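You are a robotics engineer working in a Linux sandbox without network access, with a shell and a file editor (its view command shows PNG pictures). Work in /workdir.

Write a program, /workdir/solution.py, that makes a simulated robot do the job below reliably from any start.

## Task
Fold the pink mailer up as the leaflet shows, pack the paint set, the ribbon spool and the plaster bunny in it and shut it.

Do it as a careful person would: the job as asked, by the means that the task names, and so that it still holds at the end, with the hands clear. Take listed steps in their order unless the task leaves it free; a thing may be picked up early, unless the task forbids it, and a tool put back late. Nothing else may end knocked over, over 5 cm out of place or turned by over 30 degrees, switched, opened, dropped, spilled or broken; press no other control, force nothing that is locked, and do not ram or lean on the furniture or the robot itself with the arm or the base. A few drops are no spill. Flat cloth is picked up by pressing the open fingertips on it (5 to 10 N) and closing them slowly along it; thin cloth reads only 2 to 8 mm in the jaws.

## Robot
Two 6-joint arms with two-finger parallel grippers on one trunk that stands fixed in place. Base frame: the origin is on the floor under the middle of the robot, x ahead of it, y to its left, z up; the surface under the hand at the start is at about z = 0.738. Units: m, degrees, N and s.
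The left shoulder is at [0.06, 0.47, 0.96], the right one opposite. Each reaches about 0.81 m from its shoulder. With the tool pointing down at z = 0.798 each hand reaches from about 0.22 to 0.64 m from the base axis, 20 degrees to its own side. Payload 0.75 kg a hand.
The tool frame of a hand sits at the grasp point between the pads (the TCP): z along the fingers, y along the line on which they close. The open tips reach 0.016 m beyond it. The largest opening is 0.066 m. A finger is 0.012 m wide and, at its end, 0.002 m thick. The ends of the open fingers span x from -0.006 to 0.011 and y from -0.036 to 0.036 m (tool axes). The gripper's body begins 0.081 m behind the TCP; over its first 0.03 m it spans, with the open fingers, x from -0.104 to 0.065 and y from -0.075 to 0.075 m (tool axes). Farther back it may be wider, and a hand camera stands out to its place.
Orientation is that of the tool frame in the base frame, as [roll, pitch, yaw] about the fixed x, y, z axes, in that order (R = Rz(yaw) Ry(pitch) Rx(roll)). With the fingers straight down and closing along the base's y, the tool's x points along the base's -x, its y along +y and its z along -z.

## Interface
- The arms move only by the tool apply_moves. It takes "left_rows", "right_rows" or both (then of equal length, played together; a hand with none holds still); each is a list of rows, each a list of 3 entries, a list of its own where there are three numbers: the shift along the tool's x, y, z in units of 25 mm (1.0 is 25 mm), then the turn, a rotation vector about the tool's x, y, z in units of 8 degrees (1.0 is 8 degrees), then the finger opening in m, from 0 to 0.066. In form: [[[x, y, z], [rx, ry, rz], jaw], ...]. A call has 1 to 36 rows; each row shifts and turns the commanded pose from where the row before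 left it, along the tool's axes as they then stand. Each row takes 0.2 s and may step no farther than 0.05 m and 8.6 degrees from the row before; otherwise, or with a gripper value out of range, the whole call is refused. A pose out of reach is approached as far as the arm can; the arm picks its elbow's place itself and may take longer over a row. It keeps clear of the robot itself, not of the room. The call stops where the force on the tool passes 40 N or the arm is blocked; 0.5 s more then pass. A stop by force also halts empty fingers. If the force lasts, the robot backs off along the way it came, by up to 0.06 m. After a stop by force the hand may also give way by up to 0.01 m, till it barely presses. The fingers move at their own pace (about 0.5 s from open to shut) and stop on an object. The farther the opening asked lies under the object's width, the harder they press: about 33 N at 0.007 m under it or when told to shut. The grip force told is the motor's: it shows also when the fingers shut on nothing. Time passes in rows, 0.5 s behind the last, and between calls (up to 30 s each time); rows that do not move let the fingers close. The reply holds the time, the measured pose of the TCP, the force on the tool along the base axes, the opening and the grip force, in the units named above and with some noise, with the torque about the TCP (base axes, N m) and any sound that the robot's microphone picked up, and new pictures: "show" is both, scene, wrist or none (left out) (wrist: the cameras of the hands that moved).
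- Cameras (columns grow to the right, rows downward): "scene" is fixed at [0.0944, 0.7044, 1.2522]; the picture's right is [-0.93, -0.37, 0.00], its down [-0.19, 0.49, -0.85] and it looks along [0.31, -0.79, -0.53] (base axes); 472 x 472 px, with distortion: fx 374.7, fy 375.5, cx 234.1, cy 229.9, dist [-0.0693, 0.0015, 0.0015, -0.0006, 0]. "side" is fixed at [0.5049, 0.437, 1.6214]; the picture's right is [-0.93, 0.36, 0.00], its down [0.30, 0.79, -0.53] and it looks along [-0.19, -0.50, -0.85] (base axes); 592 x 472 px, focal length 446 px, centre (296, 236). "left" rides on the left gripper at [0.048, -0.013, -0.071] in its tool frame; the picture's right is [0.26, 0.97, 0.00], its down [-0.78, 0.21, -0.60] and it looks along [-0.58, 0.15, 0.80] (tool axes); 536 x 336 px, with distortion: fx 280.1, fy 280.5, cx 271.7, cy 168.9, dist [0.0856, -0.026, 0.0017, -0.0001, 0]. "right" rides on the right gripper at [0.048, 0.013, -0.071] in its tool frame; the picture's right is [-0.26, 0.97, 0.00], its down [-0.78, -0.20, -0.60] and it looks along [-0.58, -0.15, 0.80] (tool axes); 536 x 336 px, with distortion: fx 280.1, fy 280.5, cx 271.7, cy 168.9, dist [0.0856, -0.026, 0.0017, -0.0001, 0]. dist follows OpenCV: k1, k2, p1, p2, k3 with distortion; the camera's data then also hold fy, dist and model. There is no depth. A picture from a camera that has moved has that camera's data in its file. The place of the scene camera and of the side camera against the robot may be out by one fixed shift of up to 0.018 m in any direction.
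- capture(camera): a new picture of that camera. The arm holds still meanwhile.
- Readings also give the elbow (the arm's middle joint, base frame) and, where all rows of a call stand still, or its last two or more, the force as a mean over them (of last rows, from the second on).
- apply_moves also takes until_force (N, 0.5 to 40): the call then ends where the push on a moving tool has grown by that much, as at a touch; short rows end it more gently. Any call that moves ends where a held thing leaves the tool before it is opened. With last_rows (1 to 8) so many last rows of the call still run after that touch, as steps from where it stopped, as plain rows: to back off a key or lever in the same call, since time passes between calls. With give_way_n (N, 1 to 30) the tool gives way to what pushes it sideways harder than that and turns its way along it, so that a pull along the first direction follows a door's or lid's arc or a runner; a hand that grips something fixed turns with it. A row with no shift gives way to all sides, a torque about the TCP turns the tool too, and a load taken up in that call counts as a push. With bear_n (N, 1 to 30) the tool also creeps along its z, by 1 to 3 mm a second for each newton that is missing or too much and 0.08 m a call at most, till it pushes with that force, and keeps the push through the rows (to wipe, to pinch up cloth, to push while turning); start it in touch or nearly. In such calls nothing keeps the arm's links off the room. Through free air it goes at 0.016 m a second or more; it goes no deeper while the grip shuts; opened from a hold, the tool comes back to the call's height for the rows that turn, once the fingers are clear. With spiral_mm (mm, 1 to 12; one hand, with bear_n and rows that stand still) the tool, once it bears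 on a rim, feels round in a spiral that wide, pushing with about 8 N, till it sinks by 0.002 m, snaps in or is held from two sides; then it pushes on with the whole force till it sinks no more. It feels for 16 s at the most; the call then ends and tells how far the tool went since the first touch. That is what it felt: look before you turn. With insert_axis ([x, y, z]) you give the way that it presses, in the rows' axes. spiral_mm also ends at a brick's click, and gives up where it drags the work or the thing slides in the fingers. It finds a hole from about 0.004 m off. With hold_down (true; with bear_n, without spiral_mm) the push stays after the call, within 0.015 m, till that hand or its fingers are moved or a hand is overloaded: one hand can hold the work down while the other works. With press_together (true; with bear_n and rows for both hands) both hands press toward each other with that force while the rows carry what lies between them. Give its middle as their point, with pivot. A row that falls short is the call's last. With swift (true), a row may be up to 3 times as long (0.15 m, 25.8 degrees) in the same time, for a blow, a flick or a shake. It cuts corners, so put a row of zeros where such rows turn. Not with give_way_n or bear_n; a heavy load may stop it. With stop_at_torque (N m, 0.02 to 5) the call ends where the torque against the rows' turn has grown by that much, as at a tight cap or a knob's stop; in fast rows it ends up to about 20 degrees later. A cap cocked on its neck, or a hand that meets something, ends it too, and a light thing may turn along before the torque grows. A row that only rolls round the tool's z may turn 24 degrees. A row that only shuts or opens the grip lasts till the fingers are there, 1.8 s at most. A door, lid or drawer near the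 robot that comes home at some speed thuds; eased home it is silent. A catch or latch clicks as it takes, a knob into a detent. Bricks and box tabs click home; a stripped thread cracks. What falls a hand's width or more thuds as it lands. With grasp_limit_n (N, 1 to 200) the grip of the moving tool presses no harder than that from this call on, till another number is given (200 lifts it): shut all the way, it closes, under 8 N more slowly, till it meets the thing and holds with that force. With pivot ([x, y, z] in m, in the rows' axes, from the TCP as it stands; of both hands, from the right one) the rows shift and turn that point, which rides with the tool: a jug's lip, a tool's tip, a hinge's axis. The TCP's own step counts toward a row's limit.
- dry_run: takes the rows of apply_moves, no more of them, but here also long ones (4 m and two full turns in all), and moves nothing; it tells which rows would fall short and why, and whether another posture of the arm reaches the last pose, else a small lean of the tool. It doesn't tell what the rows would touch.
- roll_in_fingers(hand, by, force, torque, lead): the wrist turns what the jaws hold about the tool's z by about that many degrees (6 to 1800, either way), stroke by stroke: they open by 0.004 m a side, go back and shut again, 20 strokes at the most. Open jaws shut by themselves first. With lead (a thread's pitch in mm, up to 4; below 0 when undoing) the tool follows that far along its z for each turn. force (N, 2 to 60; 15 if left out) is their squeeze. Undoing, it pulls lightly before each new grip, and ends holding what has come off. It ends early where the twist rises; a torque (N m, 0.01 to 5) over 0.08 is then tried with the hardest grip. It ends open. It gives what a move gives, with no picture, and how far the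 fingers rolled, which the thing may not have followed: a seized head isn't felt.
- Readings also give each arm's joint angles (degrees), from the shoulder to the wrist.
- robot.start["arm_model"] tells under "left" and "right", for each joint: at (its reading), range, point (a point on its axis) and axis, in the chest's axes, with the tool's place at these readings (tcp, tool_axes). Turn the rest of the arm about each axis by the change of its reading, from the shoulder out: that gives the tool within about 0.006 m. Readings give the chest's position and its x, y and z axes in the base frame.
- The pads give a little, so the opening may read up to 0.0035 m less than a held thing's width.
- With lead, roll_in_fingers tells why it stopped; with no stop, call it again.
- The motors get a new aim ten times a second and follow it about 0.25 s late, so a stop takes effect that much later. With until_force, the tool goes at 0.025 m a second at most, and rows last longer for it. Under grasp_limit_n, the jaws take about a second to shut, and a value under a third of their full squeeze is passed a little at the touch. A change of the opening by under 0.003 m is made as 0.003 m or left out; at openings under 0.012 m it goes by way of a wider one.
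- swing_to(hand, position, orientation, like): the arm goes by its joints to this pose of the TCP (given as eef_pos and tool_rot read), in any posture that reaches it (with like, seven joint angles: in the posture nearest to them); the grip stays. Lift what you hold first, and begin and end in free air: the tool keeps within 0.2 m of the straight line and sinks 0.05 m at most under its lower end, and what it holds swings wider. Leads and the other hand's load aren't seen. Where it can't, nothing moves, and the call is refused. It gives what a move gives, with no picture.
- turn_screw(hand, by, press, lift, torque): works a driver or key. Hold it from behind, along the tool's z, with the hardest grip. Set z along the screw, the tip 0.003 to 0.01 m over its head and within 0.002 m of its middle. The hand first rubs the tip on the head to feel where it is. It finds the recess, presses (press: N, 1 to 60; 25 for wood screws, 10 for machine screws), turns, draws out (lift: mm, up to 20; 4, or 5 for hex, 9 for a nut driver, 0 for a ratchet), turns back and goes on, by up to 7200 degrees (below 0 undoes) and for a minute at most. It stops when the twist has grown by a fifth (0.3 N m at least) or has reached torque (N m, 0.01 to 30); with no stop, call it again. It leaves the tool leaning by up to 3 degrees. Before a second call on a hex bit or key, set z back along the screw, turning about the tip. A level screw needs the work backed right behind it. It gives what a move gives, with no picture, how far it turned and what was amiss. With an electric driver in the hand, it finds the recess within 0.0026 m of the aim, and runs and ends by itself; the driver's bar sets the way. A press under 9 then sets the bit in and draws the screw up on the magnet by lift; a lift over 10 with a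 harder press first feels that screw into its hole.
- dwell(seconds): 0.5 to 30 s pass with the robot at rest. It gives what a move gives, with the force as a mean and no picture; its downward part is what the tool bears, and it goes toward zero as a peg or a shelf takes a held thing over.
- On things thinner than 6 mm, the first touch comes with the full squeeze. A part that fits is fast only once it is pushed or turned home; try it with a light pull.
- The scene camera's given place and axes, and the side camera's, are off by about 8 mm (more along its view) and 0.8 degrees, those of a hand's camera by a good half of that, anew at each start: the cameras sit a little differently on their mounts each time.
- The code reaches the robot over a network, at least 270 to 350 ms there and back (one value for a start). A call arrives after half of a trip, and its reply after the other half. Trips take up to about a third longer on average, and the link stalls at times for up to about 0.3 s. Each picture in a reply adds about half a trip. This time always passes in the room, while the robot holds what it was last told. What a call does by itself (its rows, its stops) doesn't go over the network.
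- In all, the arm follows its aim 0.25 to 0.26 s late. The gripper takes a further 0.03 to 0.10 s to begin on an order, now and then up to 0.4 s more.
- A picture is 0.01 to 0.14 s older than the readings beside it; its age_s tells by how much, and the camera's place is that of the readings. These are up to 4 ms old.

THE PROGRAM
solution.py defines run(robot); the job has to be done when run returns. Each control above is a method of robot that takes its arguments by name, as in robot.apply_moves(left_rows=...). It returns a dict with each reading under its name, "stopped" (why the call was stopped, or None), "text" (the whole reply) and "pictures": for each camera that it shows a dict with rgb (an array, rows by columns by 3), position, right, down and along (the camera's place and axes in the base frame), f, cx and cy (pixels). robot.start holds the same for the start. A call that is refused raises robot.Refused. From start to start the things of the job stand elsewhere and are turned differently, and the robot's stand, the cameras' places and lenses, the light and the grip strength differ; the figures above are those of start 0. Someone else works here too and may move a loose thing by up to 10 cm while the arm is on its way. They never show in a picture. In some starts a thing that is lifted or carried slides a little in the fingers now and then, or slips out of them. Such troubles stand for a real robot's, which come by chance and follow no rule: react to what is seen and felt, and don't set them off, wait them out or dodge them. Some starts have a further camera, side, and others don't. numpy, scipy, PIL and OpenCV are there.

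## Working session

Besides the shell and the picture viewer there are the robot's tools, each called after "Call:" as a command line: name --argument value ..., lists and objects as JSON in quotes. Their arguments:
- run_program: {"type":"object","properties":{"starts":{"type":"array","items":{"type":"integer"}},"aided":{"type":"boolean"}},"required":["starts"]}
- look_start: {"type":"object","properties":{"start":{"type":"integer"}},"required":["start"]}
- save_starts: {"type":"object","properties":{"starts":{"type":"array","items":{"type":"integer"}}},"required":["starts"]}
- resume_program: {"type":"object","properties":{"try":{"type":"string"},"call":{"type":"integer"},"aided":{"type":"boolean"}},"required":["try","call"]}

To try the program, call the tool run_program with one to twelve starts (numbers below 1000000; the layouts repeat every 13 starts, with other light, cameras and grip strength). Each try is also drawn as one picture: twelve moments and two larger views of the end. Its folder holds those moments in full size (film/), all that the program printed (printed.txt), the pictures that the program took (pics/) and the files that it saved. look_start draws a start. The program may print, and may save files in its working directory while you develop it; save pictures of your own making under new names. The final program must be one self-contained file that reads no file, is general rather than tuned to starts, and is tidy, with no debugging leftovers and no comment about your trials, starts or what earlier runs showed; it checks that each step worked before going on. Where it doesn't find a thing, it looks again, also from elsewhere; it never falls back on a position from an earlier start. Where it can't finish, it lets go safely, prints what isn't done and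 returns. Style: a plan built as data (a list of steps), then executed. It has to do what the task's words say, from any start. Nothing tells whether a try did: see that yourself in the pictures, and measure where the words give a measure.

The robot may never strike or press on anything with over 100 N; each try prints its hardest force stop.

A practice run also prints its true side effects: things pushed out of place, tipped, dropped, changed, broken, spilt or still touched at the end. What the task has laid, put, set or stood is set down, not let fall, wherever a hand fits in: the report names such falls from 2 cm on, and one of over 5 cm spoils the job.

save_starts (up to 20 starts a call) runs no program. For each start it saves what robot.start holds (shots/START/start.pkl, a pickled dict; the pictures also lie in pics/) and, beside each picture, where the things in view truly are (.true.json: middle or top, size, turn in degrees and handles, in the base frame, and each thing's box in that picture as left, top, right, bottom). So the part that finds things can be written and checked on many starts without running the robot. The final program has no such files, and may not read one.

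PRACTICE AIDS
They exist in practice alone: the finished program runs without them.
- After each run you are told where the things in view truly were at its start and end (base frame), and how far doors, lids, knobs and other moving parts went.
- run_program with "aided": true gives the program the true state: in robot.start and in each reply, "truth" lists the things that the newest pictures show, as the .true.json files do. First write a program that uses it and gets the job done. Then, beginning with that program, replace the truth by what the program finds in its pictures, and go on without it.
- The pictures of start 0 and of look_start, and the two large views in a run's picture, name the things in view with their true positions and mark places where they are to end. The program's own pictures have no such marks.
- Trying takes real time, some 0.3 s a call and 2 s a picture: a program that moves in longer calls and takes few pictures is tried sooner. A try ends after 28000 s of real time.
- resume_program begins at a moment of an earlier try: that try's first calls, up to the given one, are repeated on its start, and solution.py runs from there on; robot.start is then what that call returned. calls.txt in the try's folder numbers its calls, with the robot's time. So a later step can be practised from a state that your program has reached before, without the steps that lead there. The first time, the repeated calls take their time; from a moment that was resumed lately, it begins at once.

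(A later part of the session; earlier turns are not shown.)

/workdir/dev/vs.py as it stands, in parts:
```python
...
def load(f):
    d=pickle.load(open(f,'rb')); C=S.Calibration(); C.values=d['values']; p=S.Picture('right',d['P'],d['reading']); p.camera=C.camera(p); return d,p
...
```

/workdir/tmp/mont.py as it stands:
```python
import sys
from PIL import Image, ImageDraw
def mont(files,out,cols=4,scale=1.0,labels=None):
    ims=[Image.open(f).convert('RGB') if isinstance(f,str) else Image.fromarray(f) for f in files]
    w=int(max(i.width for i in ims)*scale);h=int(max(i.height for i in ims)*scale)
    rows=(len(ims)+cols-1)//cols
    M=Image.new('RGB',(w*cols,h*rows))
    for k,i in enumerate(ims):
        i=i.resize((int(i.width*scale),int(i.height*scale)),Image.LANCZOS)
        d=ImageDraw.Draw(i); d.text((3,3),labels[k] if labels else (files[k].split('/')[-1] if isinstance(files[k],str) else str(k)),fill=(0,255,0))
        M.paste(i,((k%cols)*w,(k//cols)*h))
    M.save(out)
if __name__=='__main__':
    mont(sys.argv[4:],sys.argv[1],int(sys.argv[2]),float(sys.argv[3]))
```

View /workdir/tmp/inbox071.png

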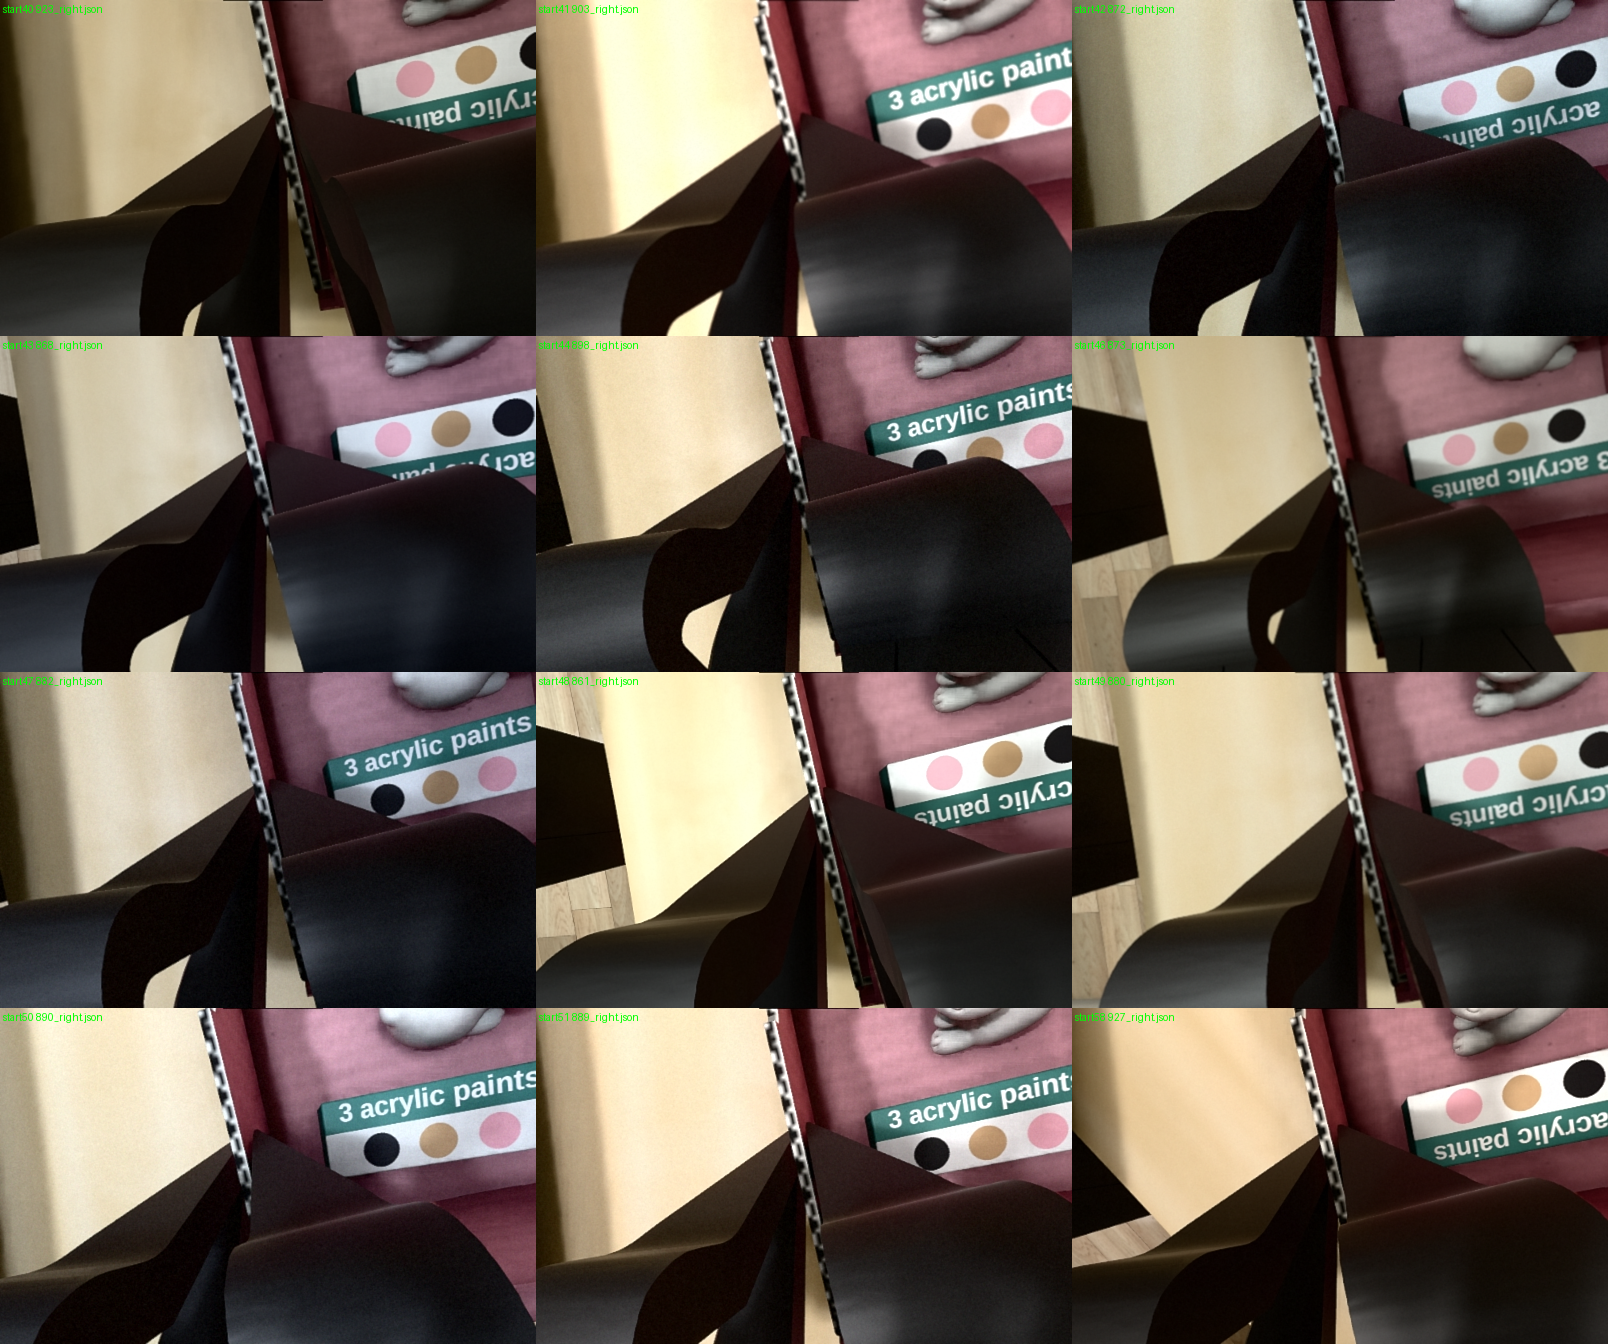

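View /workdir/runs/071_start40/film.png

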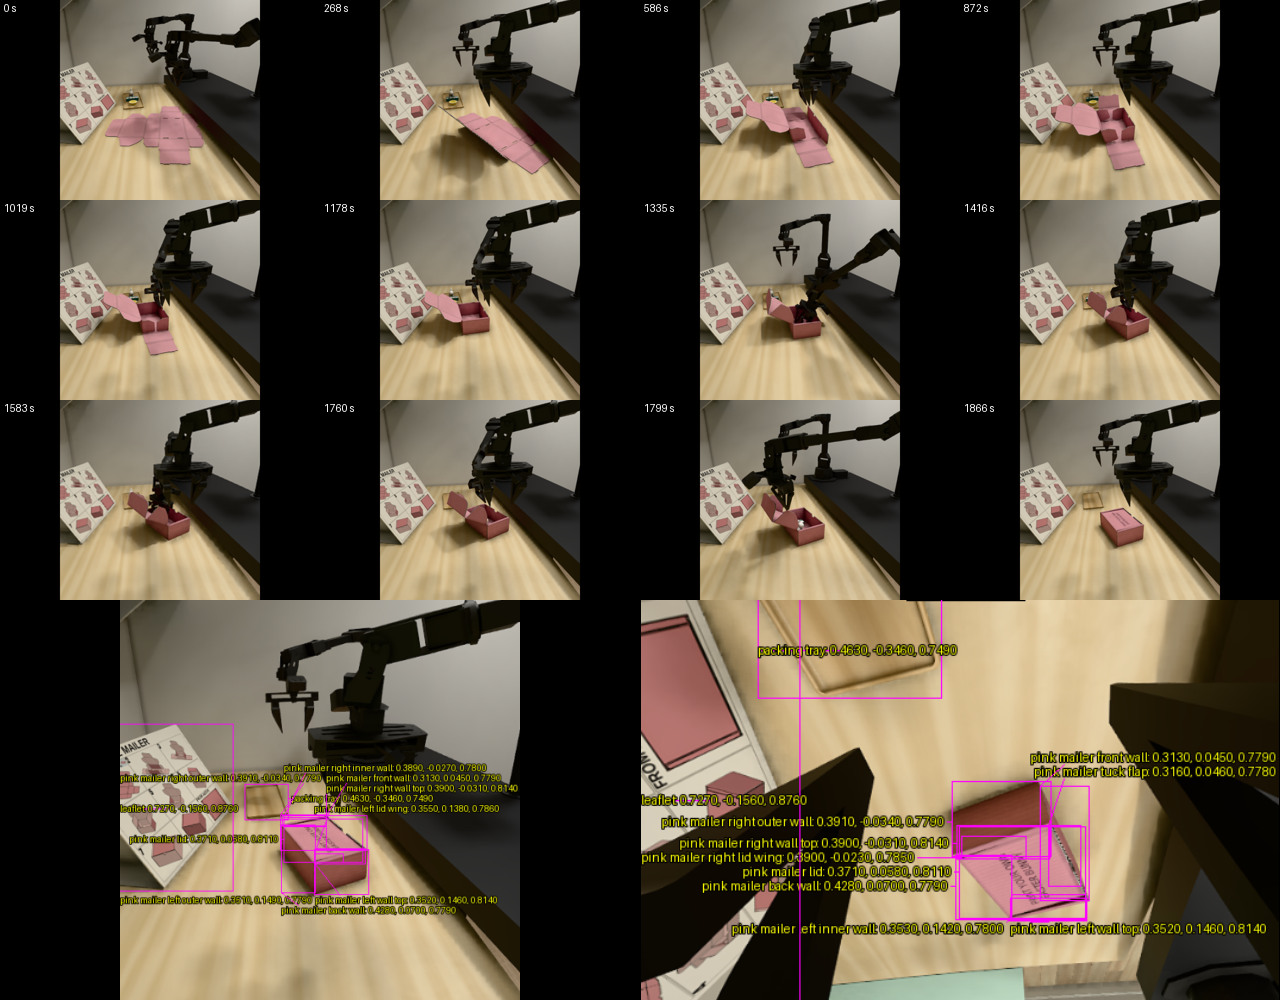

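```bash
cd /workdir && cat > tmp/inbox.py <<'EOF'
import glob, json, os, sys, numpy as np
sys.path.insert(0,'tmp')
from mont import mont
files=[];labels=[];ends=[]
for d in sorted(glob.glob('runs/071_*')):
    js=sorted(glob.glob(d+'/pics/*_right.json'), key=lambda f:int(os.path.basename(f).split('_')[0]))
    best=None
    for f in js:
        c=json.load(open(f))
        p=np.array(c['position'])
        if 0.26<np.linalg.norm(p-(0.338,0.02,0.74))<0.32: best=f
    files.append(best.replace('.json','.png'));labels.append(d.split('_')[-1]+' '+os.path.basename(best))
    ends.append(sorted(glob.glob(d+'/film/*.png'))[-1])
mont(files,'tmp/inbox071b.png',3,1.0,labels)
mont(ends,'tmp/ends071.png',4,0.85,[l.split()[0] for l in labels])
print(labels)
EOF
python3 tmp/inbox.py; grep -n -i -B6 -A3 "left the tool" runs/071_start40/calls.txt | cut -c1-260 | tail -40; grep -c -i "left the tool" runs/071_*/calls.txt; grep -i -c "thud" runs/071_*/calls.txt; grep -il "force" runs/071_*/calls.txt; cmp solution.py runs/071_start40/solution.py && echo same
```

```text
['start40 900_right.json', 'start41 880_right.json', 'start42 849_right.json', 'start43 845_right.json', 'start44 875_right.json', 'start46 850_right.json', 'start47 859_right.json', 'start48 838_right.json', 'start49 857_right.json', 'start50 867_right.json', 'start51 866_right.json', 'start58 904_right.json']
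runs/071_start40/calls.txt:0
runs/071_start41/calls.txt:0
runs/071_start42/calls.txt:0
runs/071_start43/calls.txt:0
runs/071_start44/calls.txt:0
runs/071_start46/calls.txt:0
runs/071_start47/calls.txt:0
runs/071_start48/calls.txt:0
runs/071_start49/calls.txt:0
runs/071_start50/calls.txt:0
runs/071_start51/calls.txt:0
runs/071_start58/calls.txt:0
runs/071_start40/calls.txt:0
runs/071_start41/calls.txt:0
runs/071_start42/calls.txt:0
runs/071_start43/calls.txt:0
runs/071_start44/calls.txt:0
runs/071_start46/calls.txt:0
runs/071_start47/calls.txt:0
runs/071_start48/calls.txt:0
runs/071_start49/calls.txt:0
runs/071_start50/calls.txt:0
runs/071_start51/calls.txt:0
runs/071_start58/calls.txt:0
same
```

View /workdir/tmp/inbox071b.png

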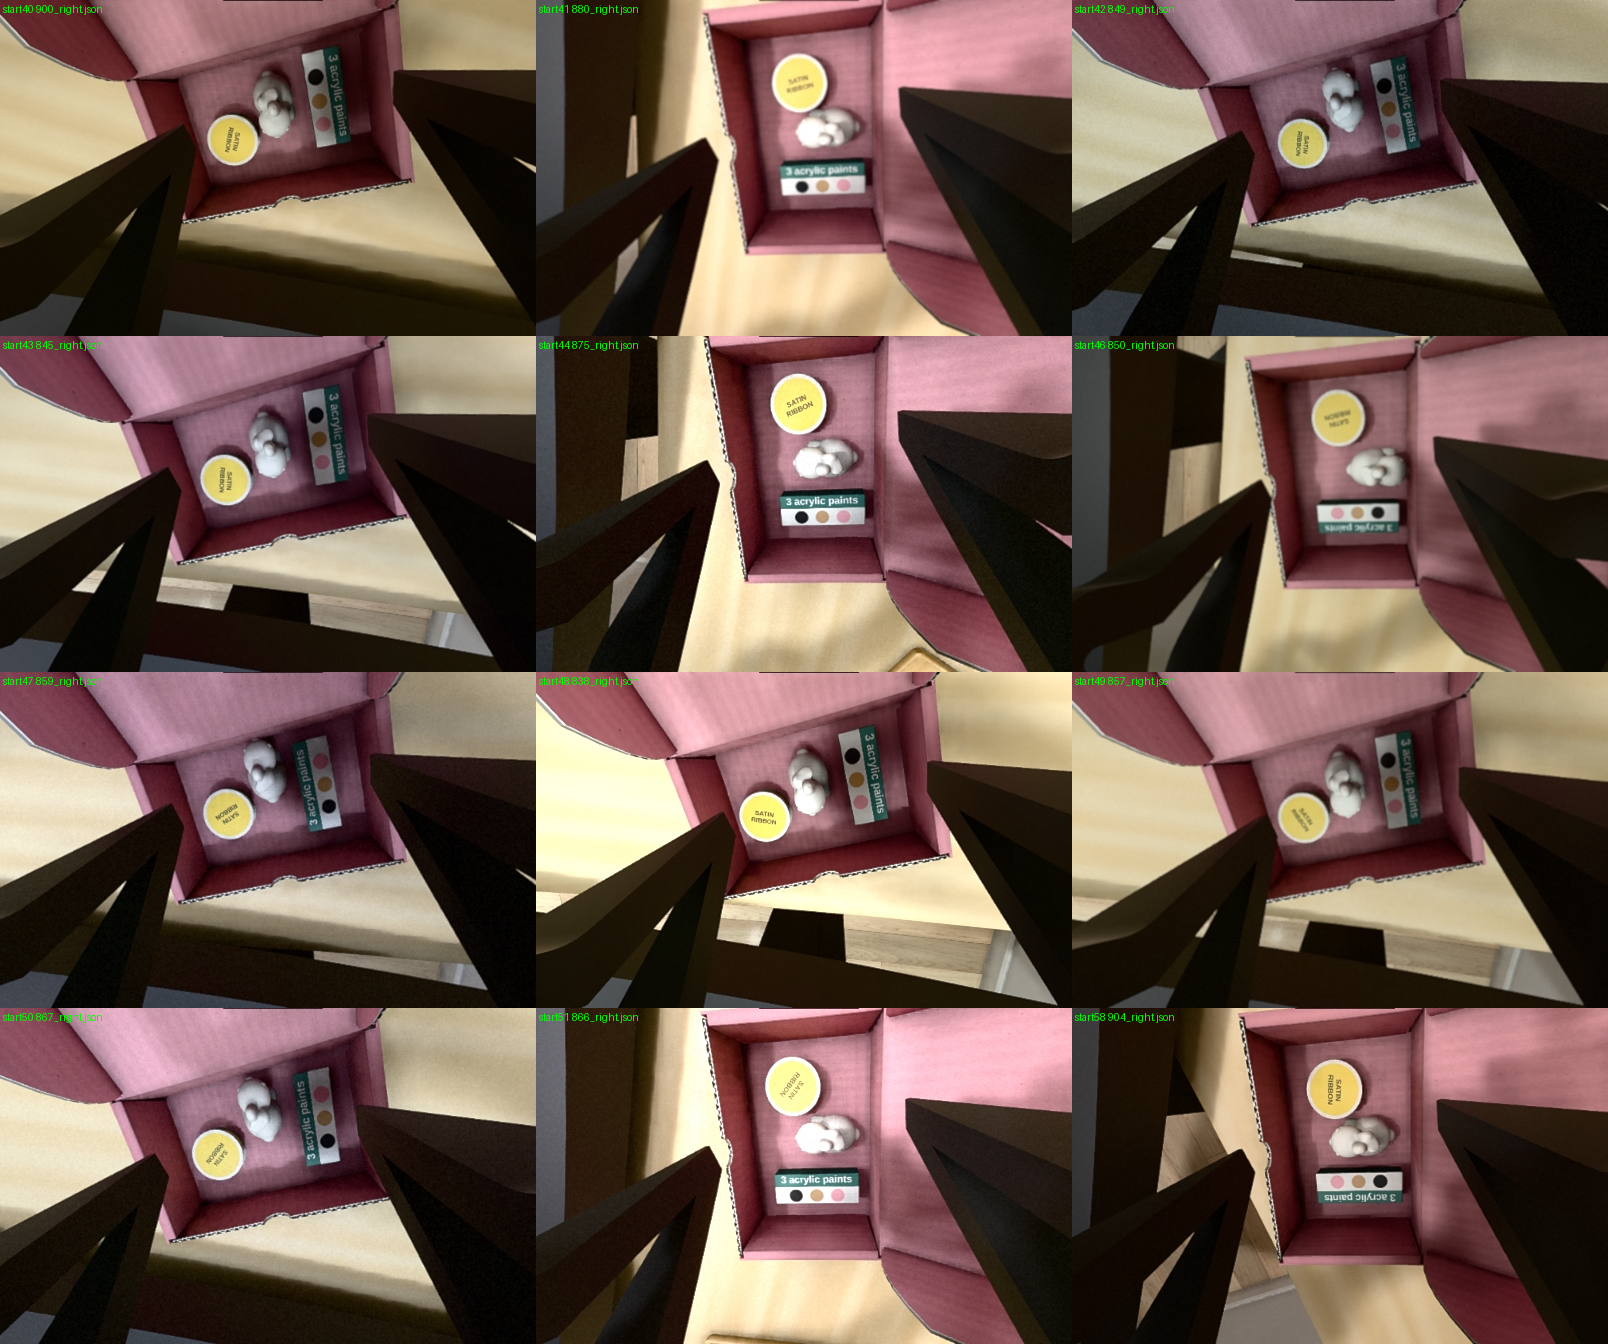

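View /workdir/tmp/ends071.png

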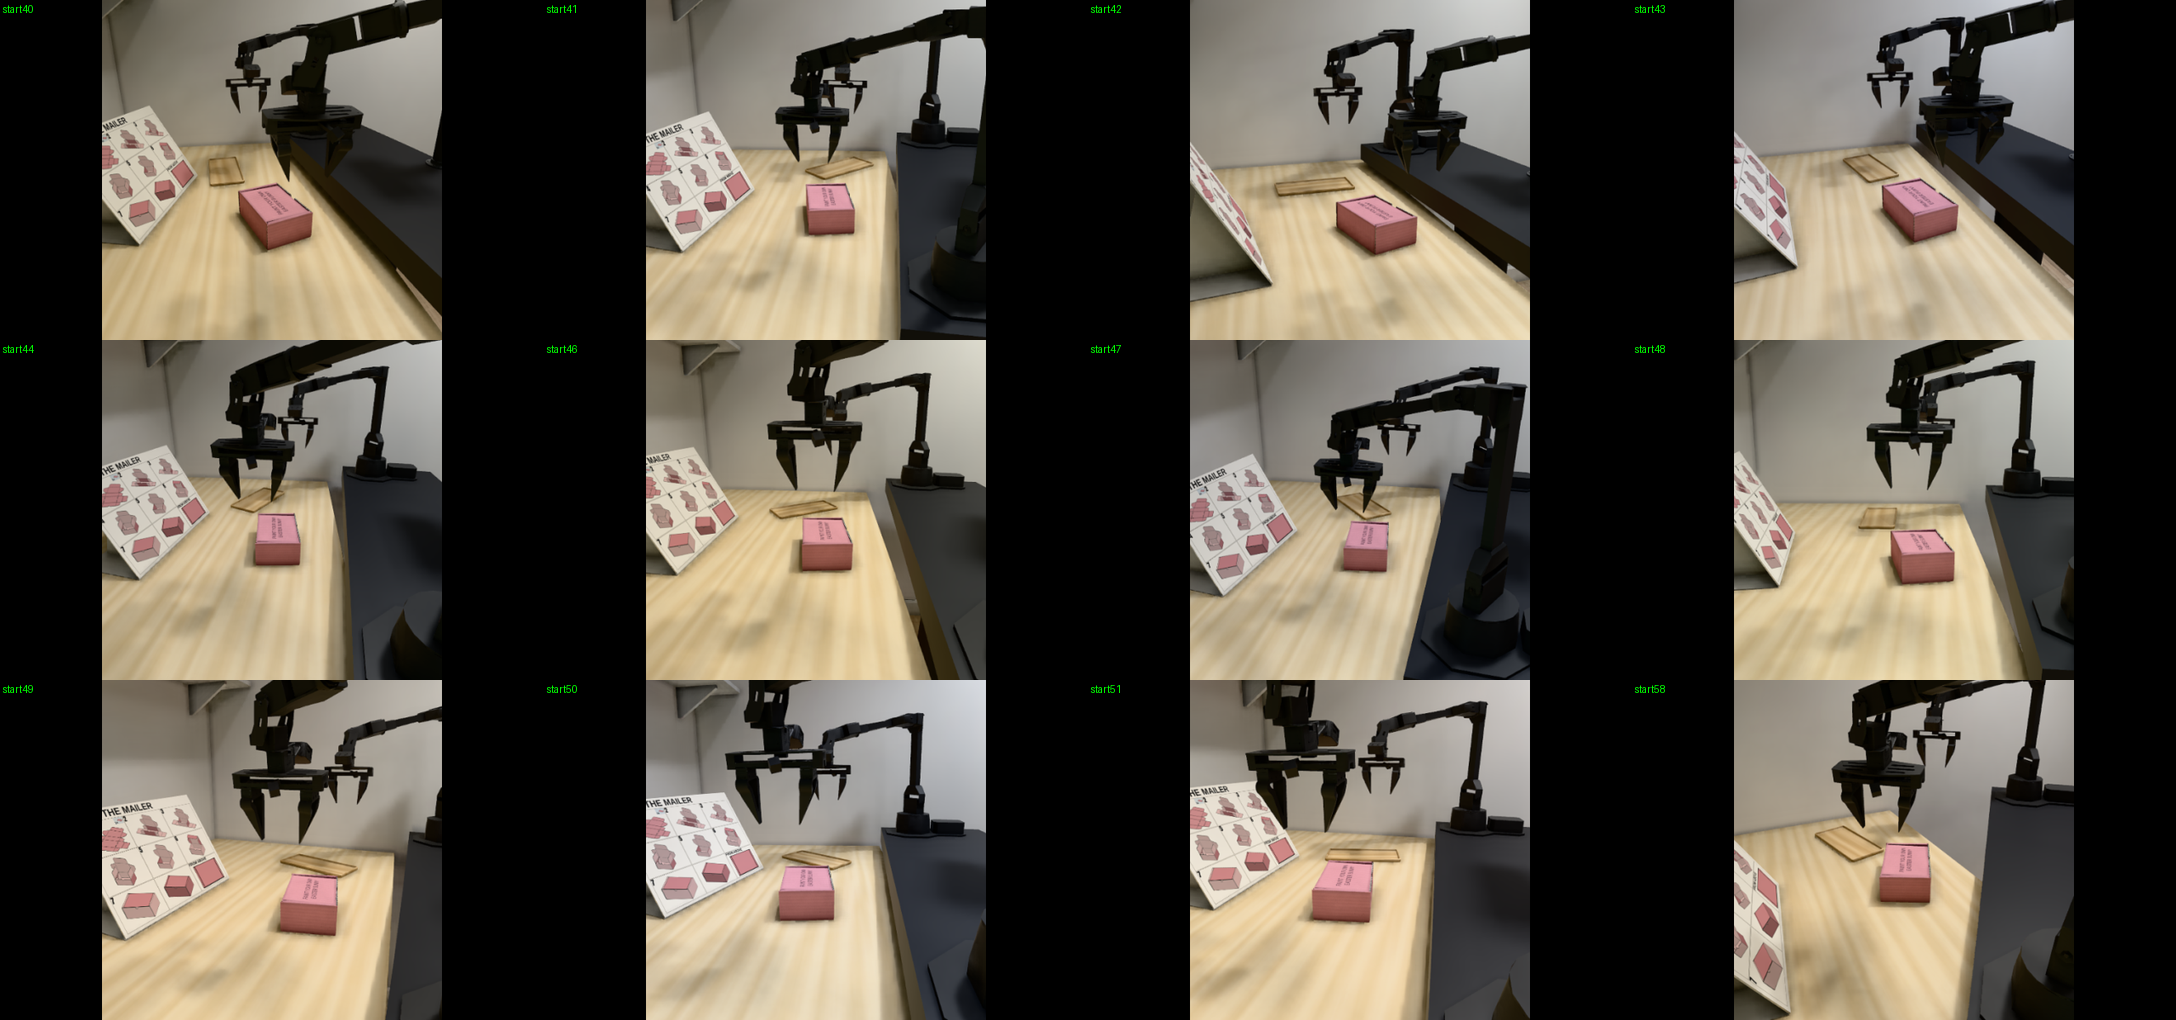

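Call:
run_program --starts '[52,65,45,33,36,37,1002,2004,3006,4008,5010,8016]'

```text
start 52: the program ran to its end; ended at 1792 s after 895 calls; force stops 0; side effects: none; picture: runs/072_start52/film.png
truly, at the start (base frame, m): pink mailer middle [0.276, -0.006, 0.733], turned -108.0 degrees; paint set middle [0.538, -0.316, 0.747], turned 131.0 degrees; pink mailer inside top [0.28, -0.007, 0.734], turned -108.0 degrees; ribbon spool middle [0.593, -0.273, 0.746], turned 128.0 degrees; plaster bunny middle [0.474, -0.365, 0.766], turned -142.0 degrees; packing tray middle [0.534, -0.319, 0.737], turned 128.0 degrees; pink mailer right lid wing middle [0.42, -0.165, 0.733], turned to 0.0 degrees (shut 90.0, open 0.0); pink mailer right back ear middle [0.329, -0.145, 0.733], turned to 0.0 degrees (shut 90.0, open 0.0); pink mailer right inner wall middle [0.214, -0.2, 0.733], turned to 0.0 degrees (shut 90.0, open 0.0); pink mailer back wall middle [0.365, -0.035, 0.733], turned to -0.0 degrees (shut 90.0, open 0.0); pink mailer front wall middle [0.187, 0.022, 0.733], turned to 0.0 degrees (shut 90.0, open 0.0); pink mailer left outer wall middle [0.315, 0.116, 0.733], turned to -0.0 degrees (shut 90.0, open 0.0); pink mailer right wall top middle [0.226, -0.164, 0.733], turned to 0.0 degrees (shut 90.0, open 0.0); pink mailer left back ear middle [0.399, 0.077, 0.733], turned to 0.0 degrees (shut 90.0, open 0.0); pink mailer left front ear middle [0.224, 0.133, 0.733], turned to -0.0 degrees (shut 90.0, open 0.0); pink mailer left wall top middle [0.326, 0.152, 0.733], turned to 0.0 degrees (shut 90.0, open 0.0)
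truly, at the end (base frame, m): pink mailer left wall top middle [0.344, 0.155, 0.802], turned to 86.8 degrees (shut 90.0, open 0.0); pink mailer left lid wing middle [0.347, 0.147, 0.775], turned to 89.1 degrees (shut 90.0, open 0.0); pink mailer left outer wall middle [0.343, 0.158, 0.768], turned to 89.6 degrees (shut 90.0, open 0.0); pink mailer left inner wall middle [0.345, 0.151, 0.768], turned to 92.6 degrees (shut 90.0, open 0.0); pink mailer lid middle [0.368, 0.068, 0.801], turned to 90.3 degrees (shut 90.0, open 0.0); packing tray middle [0.534, -0.319, 0.737], turned 128.0 degrees; pink mailer back wall middle [0.424, 0.084, 0.768], turned to 91.1 degrees (shut 90.0, open 0.0); pink mailer right wall top middle [0.392, -0.019, 0.802], turned to 86.1 degrees (shut 90.0, open 0.0); pink mailer tuck flap middle [0.314, 0.053, 0.768], turned to 89.3 degrees (shut 90.0, open 0.0); pink mailer front wall middle [0.311, 0.052, 0.767], turned to 89.2 degrees (shut 90.0, open 0.0); pink mailer right outer wall middle [0.393, -0.022, 0.768], turned to 89.6 degrees (shut 90.0, open 0.0); pink mailer right lid wing middle [0.391, -0.011, 0.775], turned to 89.1 degrees (shut 90.0, open 0.0); pink mailer right inner wall middle [0.391, -0.015, 0.768], turned to 93.2 degrees (shut 90.0, open 0.0); leaflet middle [0.731, 0.101, 0.864], turned -92.0 degrees
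truly, parts that move: pink mailer right lid wing turns from 90 (shut) to 0 (open) degrees: 0 at the start, 0 to 153 on the way, 89.1 at the end; pink mailer right back ear turns from 90 (shut) to 0 (open) degrees: 0 at the start, -50.4 to 145.3 on the way, 89.5 at the end; pink mailer right inner wall turns from 90 (shut) to 0 (open) degrees: 0 at the start, 0 to 124.5 on the way, 93.2 at the end; pink mailer back wall turns from 90 (shut) to 0 (open) degrees: -0 at the start, -0.2 to 153.2 on the way, 91.1 at the end; pink mailer front wall turns from 90 (shut) to 0 (open) degrees: 0 at the start, 0 to 147.9 on the way, 89.2 at the end; pink mailer left outer wall turns from 90 (shut) to 0 (open) degrees: -0 at the start, -4.1 to 90.5 on the way, 89.6 at the end; pink mailer right wall top turns from 90 (shut) to 0 (open) degrees: 0 at the start, 0 to 87.5 on the way, 86.1 at the end; pink mailer left back ear turns from 90 (shut) to 0 (open) degrees: 0 at the start, -51.1 to 150.6 on the way, 89.5 at the end
The mailer is folded, packed and shut.

start 65: the program ran to its end; ended at 1853 s after 904 calls; force stops 0; side effects: none; picture: runs/072_start65/film.png
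truly, at the start (base frame, m): pink mailer middle [0.276, -0.006, 0.748], turned -108.0 degrees; paint set middle [0.538, -0.316, 0.763], turned 131.0 degrees; pink mailer inside top [0.28, -0.007, 0.75], turned -108.0 degrees; ribbon spool middle [0.593, -0.273, 0.762], turned 128.0 degrees; plaster bunny middle [0.474, -0.365, 0.781], turned -142.0 degrees; pink mailer back wall middle [0.365, -0.035, 0.748], turned to -0.0 degrees (shut 90.0, open 0.0); pink mailer left back ear middle [0.399, 0.077, 0.748], turned to 0.0 degrees (shut 90.0, open 0.0); pink mailer left outer wall middle [0.315, 0.116, 0.748], turned to -0.0 degrees (shut 90.0, open 0.0); pink mailer lid middle [0.453, -0.063, 0.748], turned to -0.0 degrees (shut 90.0, open 0.0); pink mailer left wall top middle [0.326, 0.152, 0.748], turned to 0.0 degrees (shut 90.0, open 0.0); pink mailer left lid wing middle [0.486, 0.04, 0.748], turned to 0.0 degrees (shut 90.0, open 0.0); pink mailer front wall middle [0.187, 0.022, 0.748], turned to 0.0 degrees (shut 90.0, open 0.0); pink mailer right back ear middle [0.329, -0.145, 0.748], turned to 0.0 degrees (shut 90.0, open 0.0); pink mailer left front ear middle [0.224, 0.133, 0.748], turned to -0.0 degrees (shut 90.0, open 0.0); pink mailer left inner wall middle [0.338, 0.187, 0.748], turned to 0.0 degrees (shut 90.0, open 0.0); pink mailer right outer wall middle [0.237, -0.128, 0.748], turned to -0.0 degrees (shut 90.0, open 0.0)
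truly, at the end (base frame, m): pink mailer left wall top middle [0.358, 0.155, 0.817], turned to 87.0 degrees (shut 90.0, open 0.0); pink mailer left outer wall middle [0.357, 0.158, 0.783], turned to 89.6 degrees (shut 90.0, open 0.0); pink mailer left lid wing middle [0.361, 0.147, 0.789], turned to 89.2 degrees (shut 90.0, open 0.0); pink mailer left inner wall middle [0.359, 0.151, 0.784], turned to 92.4 degrees (shut 90.0, open 0.0); pink mailer lid middle [0.377, 0.066, 0.815], turned to 91.3 degrees (shut 90.0, open 0.0); packing tray middle [0.534, -0.319, 0.753], turned 128.0 degrees; pink mailer back wall middle [0.434, 0.078, 0.783], turned to 91.0 degrees (shut 90.0, open 0.0); pink mailer right wall top middle [0.395, -0.022, 0.817], turned to 87.2 degrees (shut 90.0, open 0.0); pink mailer tuck flap middle [0.321, 0.055, 0.782], turned to 88.3 degrees (shut 90.0, open 0.0); pink mailer front wall middle [0.318, 0.054, 0.782], turned to 89.3 degrees (shut 90.0, open 0.0); pink mailer right outer wall middle [0.396, -0.025, 0.783], turned to 89.6 degrees (shut 90.0, open 0.0); pink mailer right lid wing middle [0.395, -0.014, 0.789], turned to 89.2 degrees (shut 90.0, open 0.0); pink mailer right inner wall middle [0.394, -0.018, 0.784], turned to 92.2 degrees (shut 90.0, open 0.0); leaflet middle [0.731, 0.101, 0.879], turned -92.0 degrees
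truly, parts that move: pink mailer back wall turns from 90 (shut) to 0 (open) degrees: -0 at the start, -0 to 152.3 on the way, 91 at the end; pink mailer left back ear turns from 90 (shut) to 0 (open) degrees: 0 at the start, -49.3 to 149.6 on the way, 89.5 at the end; pink mailer left outer wall turns from 90 (shut) to 0 (open) degrees: -0 at the start, -4.4 to 90.4 on the way, 89.6 at the end; pink mailer lid turns from 90 (shut) to 0 (open) degrees: -0 at the start, -96.6 to 91.3 on the way, 91.3 at the end; pink mailer left wall top turns from 90 (shut) to 0 (open) degrees: 0 at the start, -0.1 to 88.3 on the way, 87 at the end; pink mailer left lid wing turns from 90 (shut) to 0 (open) degrees: 0 at the start, -6.2 to 148.4 on the way, 89.2 at the end; pink mailer front wall turns from 90 (shut) to 0 (open) degrees: 0 at the start, 0 to 148.5 on the way, 89.3 at the end; pink mailer right back ear turns from 90 (shut) to 0 (open) degrees: 0 at the start, -48.2 to 143.7 on the way, 89.5 at the end
The mailer is folded, packed and shut.

start 45: the program ran to its end; ended at 1864 s after 927 calls; force stops 0; side effects: none; picture: runs/072_start45/film.png
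truly, at the start (base frame, m): pink mailer middle [0.3, 0.119, 0.751], turned -64.0 degrees; paint set middle [0.623, -0.117, 0.765], turned -123.0 degrees; pink mailer inside top [0.304, 0.121, 0.752], turned -64.0 degrees; ribbon spool middle [0.567, -0.076, 0.764], turned -126.0 degrees; plaster bunny middle [0.688, -0.164, 0.784], turned -36.0 degrees; pink mailer right inner wall middle [0.389, -0.064, 0.751], turned to 0.0 degrees (shut 90.0, open 0.0); pink mailer right wall top middle [0.373, -0.03, 0.751], turned to 0.0 degrees (shut 90.0, open 0.0); pink mailer right front ear middle [0.268, -0.026, 0.751], turned to -0.0 degrees (shut 90.0, open 0.0); pink mailer back wall middle [0.384, 0.16, 0.751], turned to -0.0 degrees (shut 90.0, open 0.0); pink mailer right outer wall middle [0.356, 0.004, 0.751], turned to -0.0 degrees (shut 90.0, open 0.0); pink mailer left outer wall middle [0.244, 0.234, 0.751], turned to -0.0 degrees (shut 90.0, open 0.0); pink mailer left back ear middle [0.332, 0.264, 0.751], turned to 0.0 degrees (shut 90.0, open 0.0); pink mailer front wall middle [0.216, 0.078, 0.751], turned to 0.0 degrees (shut 90.0, open 0.0); pink mailer left wall top middle [0.227, 0.268, 0.751], turned to 0.0 degrees (shut 90.0, open 0.0); pink mailer left front ear middle [0.166, 0.183, 0.751], turned to -0.0 degrees (shut 90.0, open 0.0); pink mailer right back ear middle [0.434, 0.055, 0.751], turned to 0.0 degrees (shut 90.0, open 0.0)
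truly, at the end (base frame, m): pink mailer left wall top middle [0.354, 0.154, 0.82], turned to 87.3 degrees (shut 90.0, open 0.0); pink mailer left outer wall middle [0.353, 0.157, 0.786], turned to 89.6 degrees (shut 90.0, open 0.0); pink mailer left lid wing middle [0.357, 0.147, 0.792], turned to 89.2 degrees (shut 90.0, open 0.0); pink mailer left inner wall middle [0.355, 0.15, 0.786], turned to 92.1 degrees (shut 90.0, open 0.0); pink mailer left front ear middle [0.322, 0.147, 0.784], turned to 89.5 degrees (shut 90.0, open 0.0); pink mailer lid middle [0.373, 0.066, 0.818], turned to 91.2 degrees (shut 90.0, open 0.0); pink mailer back wall middle [0.43, 0.078, 0.786], turned to 91.1 degrees (shut 90.0, open 0.0); pink mailer right wall top middle [0.392, -0.022, 0.82], turned to 86.3 degrees (shut 90.0, open 0.0); pink mailer tuck flap middle [0.318, 0.054, 0.784], turned to 88.4 degrees (shut 90.0, open 0.0); pink mailer front wall middle [0.315, 0.053, 0.785], turned to 89.3 degrees (shut 90.0, open 0.0); pink mailer right outer wall middle [0.393, -0.025, 0.786], turned to 89.6 degrees (shut 90.0, open 0.0); pink mailer right lid wing middle [0.392, -0.014, 0.792], turned to 89.2 degrees (shut 90.0, open 0.0); pink mailer right inner wall middle [0.392, -0.018, 0.786], turned to 93.1 degrees (shut 90.0, open 0.0); leaflet middle [0.654, 0.398, 0.882], turned -54.0 degrees; packing tray middle [0.627, -0.12, 0.755], turned -126.0 degrees
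truly, parts that move: pink mailer right inner wall turns from 90 (shut) to 0 (open) degrees: 0 at the start, 0 to 125.3 on the way, 93.1 at the end; pink mailer right wall top turns from 90 (shut) to 0 (open) degrees: 0 at the start, 0 to 87.6 on the way, 86.3 at the end; pink mailer right front ear turns from 90 (shut) to 0 (open) degrees: -0 at the start, -33.4 to 145.3 on the way, 89.5 at the end; pink mailer back wall turns from 90 (shut) to 0 (open) degrees: -0 at the start, -0 to 152.3 on the way, 91.1 at the end; pink mailer right outer wall turns from 90 (shut) to 0 (open) degrees: -0 at the start, -3.7 to 90.4 on the way, 89.6 at the end; pink mailer left outer wall turns from 90 (shut) to 0 (open) degrees: -0 at the start, -2.7 to 90.5 on the way, 89.6 at the end; pink mailer left back ear turns from 90 (shut) to 0 (open) degrees: 0 at the start, -49.3 to 150.2 on the way, 89.5 at the end; pink mailer front wall turns from 90 (shut) to 0 (open) degrees: 0 at the start, 0 to 148.4 on the way, 89.3 at the end
The mailer is folded, packed and shut.

start 33: the program ran to its end; ended at 1787 s after 893 calls; force stops 0; side effects: none; picture: runs/072_start33/film.png
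truly, at the start (base frame, m): pink mailer middle [0.316, -0.009, 0.746], turned -98.0 degrees; paint set middle [0.526, -0.303, 0.76], turned 132.0 degrees; pink mailer inside top [0.32, -0.009, 0.747], turned -98.0 degrees; ribbon spool middle [0.58, -0.259, 0.759], turned 129.0 degrees; plaster bunny middle [0.463, -0.353, 0.779], turned -141.0 degrees; packing tray middle [0.522, -0.306, 0.75], turned 129.0 degrees; pink mailer right inner wall middle [0.287, -0.21, 0.746], turned to 0.0 degrees (shut 90.0, open 0.0); pink mailer front wall middle [0.223, 0.005, 0.746], turned to -0.0 degrees (shut 90.0, open 0.0); pink mailer right wall top middle [0.292, -0.173, 0.746], turned to 0.0 degrees (shut 90.0, open 0.0); pink mailer right back ear middle [0.39, -0.137, 0.746], turned to 0.0 degrees (shut 90.0, open 0.0); pink mailer left outer wall middle [0.334, 0.118, 0.746], turned to -0.0 degrees (shut 90.0, open 0.0); pink mailer left front ear middle [0.241, 0.12, 0.746], turned to -0.0 degrees (shut 90.0, open 0.0); pink mailer back wall middle [0.408, -0.022, 0.746], turned to -0.0 degrees (shut 90.0, open 0.0); pink mailer right lid wing middle [0.484, -0.142, 0.746], turned to 0.0 degrees (shut 90.0, open 0.0); pink mailer right outer wall middle [0.297, -0.135, 0.746], turned to -0.0 degrees (shut 90.0, open 0.0); pink mailer left wall top middle [0.339, 0.155, 0.746], turned to 0.0 degrees (shut 90.0, open 0.0)
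truly, at the end (base frame, m): pink mailer left wall top middle [0.36, 0.145, 0.815], turned to 85.7 degrees (shut 90.0, open 0.0); pink mailer left outer wall middle [0.359, 0.148, 0.781], turned to 89.6 degrees (shut 90.0, open 0.0); pink mailer left lid wing middle [0.363, 0.138, 0.787], turned to 89.2 degrees (shut 90.0, open 0.0); pink mailer left inner wall middle [0.361, 0.141, 0.781], turned to 93.7 degrees (shut 90.0, open 0.0); pink mailer lid middle [0.38, 0.057, 0.813], turned to 91.2 degrees (shut 90.0, open 0.0); packing tray middle [0.522, -0.306, 0.75], turned 129.0 degrees; pink mailer back wall middle [0.436, 0.069, 0.781], turned to 91.1 degrees (shut 90.0, open 0.0); pink mailer right wall top middle [0.399, -0.031, 0.815], turned to 86.0 degrees (shut 90.0, open 0.0); pink mailer tuck flap middle [0.324, 0.045, 0.779], turned to 88.4 degrees (shut 90.0, open 0.0); pink mailer front wall middle [0.321, 0.044, 0.78], turned to 89.3 degrees (shut 90.0, open 0.0); pink mailer right outer wall middle [0.4, -0.034, 0.781], turned to 89.6 degrees (shut 90.0, open 0.0); pink mailer right lid wing middle [0.398, -0.023, 0.787], turned to 89.2 degrees (shut 90.0, open 0.0); pink mailer right inner wall middle [0.398, -0.027, 0.781], turned to 93.4 degrees (shut 90.0, open 0.0)
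truly, parts that move: pink mailer right inner wall turns from 90 (shut) to 0 (open) degrees: 0 at the start, 0 to 125.1 on the way, 93.4 at the end; pink mailer front wall turns from 90 (shut) to 0 (open) degrees: -0 at the start, -0 to 148.3 on the way, 89.3 at the end; pink mailer right wall top turns from 90 (shut) to 0 (open) degrees: 0 at the start, 0 to 86.4 on the way, 86 at the end; pink mailer right back ear turns from 90 (shut) to 0 (open) degrees: 0 at the start, -50.6 to 148.2 on the way, 89.5 at the end; pink mailer left outer wall turns from 90 (shut) to 0 (open) degrees: -0 at the start, -2.2 to 90.5 on the way, 89.6 at the end; pink mailer left front ear turns from 90 (shut) to 0 (open) degrees: -0 at the start, -48.4 to 150.6 on the way, 89.5 at the end; pink mailer back wall turns from 90 (shut) to 0 (open) degrees: -0 at the start, -0.4 to 153.1 on the way, 91.1 at the end; pink mailer right lid wing turns from 90 (shut) to 0 (open) degrees: 0 at the start, 0 to 153.5 on the way, 89.2 at the end
The mailer is folded, packed and shut.

start 36: the program ran to its end; ended at 1794 s after 888 calls; force stops 0; side effects: none; picture: runs/072_start36/film.png
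truly, at the start (base frame, m): pink mailer middle [0.318, -0.011, 0.745], turned -118.0 degrees; paint set middle [0.467, -0.315, 0.76], turned -106.0 degrees; pink mailer inside top [0.322, -0.013, 0.747], turned -118.0 degrees; ribbon spool middle [0.401, -0.293, 0.759], turned -109.0 degrees; plaster bunny middle [0.543, -0.341, 0.779], turned -19.0 degrees; pink mailer left outer wall middle [0.379, 0.101, 0.745], turned to -0.0 degrees (shut 90.0, open 0.0); pink mailer back wall middle [0.401, -0.056, 0.745], turned to -0.0 degrees (shut 90.0, open 0.0); pink mailer left back ear middle [0.455, 0.047, 0.745], turned to 0.0 degrees (shut 90.0, open 0.0); pink mailer left wall top middle [0.397, 0.135, 0.745], turned to 0.0 degrees (shut 90.0, open 0.0); pink mailer front wall middle [0.236, 0.033, 0.745], turned to 0.0 degrees (shut 90.0, open 0.0); pink mailer left front ear middle [0.293, 0.135, 0.745], turned to -0.0 degrees (shut 90.0, open 0.0); pink mailer left inner wall middle [0.415, 0.167, 0.745], turned to 0.0 degrees (shut 90.0, open 0.0); pink mailer right outer wall middle [0.257, -0.124, 0.745], turned to -0.0 degrees (shut 90.0, open 0.0); pink mailer lid middle [0.481, -0.1, 0.745], turned to -0.0 degrees (shut 90.0, open 0.0); pink mailer left lid wing middle [0.533, -0.005, 0.745], turned to 0.0 degrees (shut 90.0, open 0.0); pink mailer right back ear middle [0.344, -0.157, 0.745], turned to 0.0 degrees (shut 90.0, open 0.0)
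truly, at the end (base frame, m): pink mailer left wall top middle [0.372, 0.153, 0.815], turned to 87.4 degrees (shut 90.0, open 0.0); pink mailer left outer wall middle [0.371, 0.157, 0.78], turned to 89.6 degrees (shut 90.0, open 0.0); pink mailer left lid wing middle [0.374, 0.146, 0.786], turned to 89.2 degrees (shut 90.0, open 0.0); pink mailer left inner wall middle [0.372, 0.15, 0.781], turned to 92.0 degrees (shut 90.0, open 0.0); packing tray middle [0.472, -0.316, 0.75], turned -109.0 degrees; pink mailer lid middle [0.387, 0.064, 0.812], turned to 91.3 degrees (shut 90.0, open 0.0); pink mailer back wall middle [0.444, 0.074, 0.78], turned to 91.0 degrees (shut 90.0, open 0.0); pink mailer right wall top middle [0.401, -0.025, 0.815], turned to 88.8 degrees (shut 90.0, open 0.0); pink mailer tuck flap middle [0.331, 0.055, 0.779], turned to 88.3 degrees (shut 90.0, open 0.0); pink mailer front wall middle [0.328, 0.055, 0.78], turned to 89.3 degrees (shut 90.0, open 0.0); pink mailer right outer wall middle [0.402, -0.028, 0.78], turned to 89.6 degrees (shut 90.0, open 0.0); pink mailer right lid wing middle [0.401, -0.017, 0.786], turned to 89.2 degrees (shut 90.0, open 0.0); pink mailer right inner wall middle [0.401, -0.021, 0.781], turned to 90.6 degrees (shut 90.0, open 0.0)
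truly, parts that move: pink mailer left outer wall turns from 90 (shut) to 0 (open) degrees: -0 at the start, -5 to 90.4 on the way, 89.6 at the end; pink mailer back wall turns from 90 (shut) to 0 (open) degrees: -0 at the start, -0.6 to 151.1 on the way, 91 at the end; pink mailer left back ear turns from 90 (shut) to 0 (open) degrees: 0 at the start, -46.1 to 148.7 on the way, 89.5 at the end; pink mailer left wall top turns from 90 (shut) to 0 (open) degrees: 0 at the start, 0 to 88.7 on the way, 87.4 at the end; pink mailer front wall turns from 90 (shut) to 0 (open) degrees: 0 at the start, 0 to 148.3 on the way, 89.3 at the end; pink mailer left front ear turns from 90 (shut) to 0 (open) degrees: -0 at the start, -48 to 148.1 on the way, 89.5 at the end; pink mailer left inner wall turns from 90 (shut) to 0 (open) degrees: 0 at the start, 0 to 135.7 on the way, 92 at the end; pink mailer right outer wall turns from 90 (shut) to 0 (open) degrees: -0 at the start, -3.1 to 90.4 on the way, 89.6 at the end
The mailer is folded, packed and shut.

start 37: the program ran to its end; ended at 1781 s after 897 calls; force stops 0; side effects: none; picture: runs/072_start37/film.png
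truly, at the start (base frame, m): pink mailer middle [0.323, 0.019, 0.732], turned -57.0 degrees; paint set middle [0.435, -0.343, 0.746], turned 61.0 degrees; pink mailer inside top [0.326, 0.021, 0.733], turned -57.0 degrees; ribbon spool middle [0.494, -0.381, 0.745], turned 58.0 degrees; plaster bunny middle [0.368, -0.3, 0.765], turned 148.0 degrees; pink mailer back wall middle [0.401, 0.07, 0.732], turned to -0.0 degrees (shut 90.0, open 0.0); pink mailer front wall middle [0.245, -0.032, 0.732], turned to 0.0 degrees (shut 90.0, open 0.0); pink mailer right back ear middle [0.464, -0.028, 0.732], turned to 0.0 degrees (shut 90.0, open 0.0); pink mailer left back ear middle [0.336, 0.167, 0.732], turned to 0.0 degrees (shut 90.0, open 0.0); pink mailer right outer wall middle [0.393, -0.088, 0.732], turned to -0.0 degrees (shut 90.0, open 0.0); pink mailer left outer wall middle [0.253, 0.126, 0.732], turned to -0.0 degrees (shut 90.0, open 0.0); pink mailer lid middle [0.478, 0.121, 0.732], turned to -0.0 degrees (shut 90.0, open 0.0); pink mailer right wall top middle [0.414, -0.12, 0.732], turned to 0.0 degrees (shut 90.0, open 0.0); pink mailer left wall top middle [0.232, 0.158, 0.732], turned to 0.0 degrees (shut 90.0, open 0.0); pink mailer right front ear middle [0.309, -0.129, 0.732], turned to -0.0 degrees (shut 90.0, open 0.0); pink mailer left front ear middle [0.182, 0.066, 0.732], turned to -0.0 degrees (shut 90.0, open 0.0)
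truly, at the end (base frame, m): pink mailer left wall top middle [0.361, 0.149, 0.801], turned to 90.7 degrees (shut 90.0, open 0.0); pink mailer left outer wall middle [0.36, 0.152, 0.767], turned to 89.6 degrees (shut 90.0, open 0.0); pink mailer left lid wing middle [0.364, 0.142, 0.773], turned to 89.2 degrees (shut 90.0, open 0.0); pink mailer left inner wall middle [0.361, 0.145, 0.767], turned to 88.7 degrees (shut 90.0, open 0.0); packing tray middle [0.431, -0.341, 0.736], turned 58.0 degrees; pink mailer lid middle [0.38, 0.061, 0.799], turned to 91.3 degrees (shut 90.0, open 0.0); pink mailer back wall middle [0.437, 0.073, 0.767], turned to 90.9 degrees (shut 90.0, open 0.0); pink mailer right wall top middle [0.399, -0.027, 0.801], turned to 88.0 degrees (shut 90.0, open 0.0); pink mailer tuck flap middle [0.325, 0.049, 0.765], turned to 88.3 degrees (shut 90.0, open 0.0); pink mailer front wall middle [0.322, 0.048, 0.766], turned to 89.3 degrees (shut 90.0, open 0.0); pink mailer right outer wall middle [0.4, -0.031, 0.767], turned to 89.6 degrees (shut 90.0, open 0.0); pink mailer right lid wing middle [0.399, -0.019, 0.773], turned to 89.2 degrees (shut 90.0, open 0.0); pink mailer right inner wall middle [0.398, -0.024, 0.767], turned to 91.4 degrees (shut 90.0, open 0.0)
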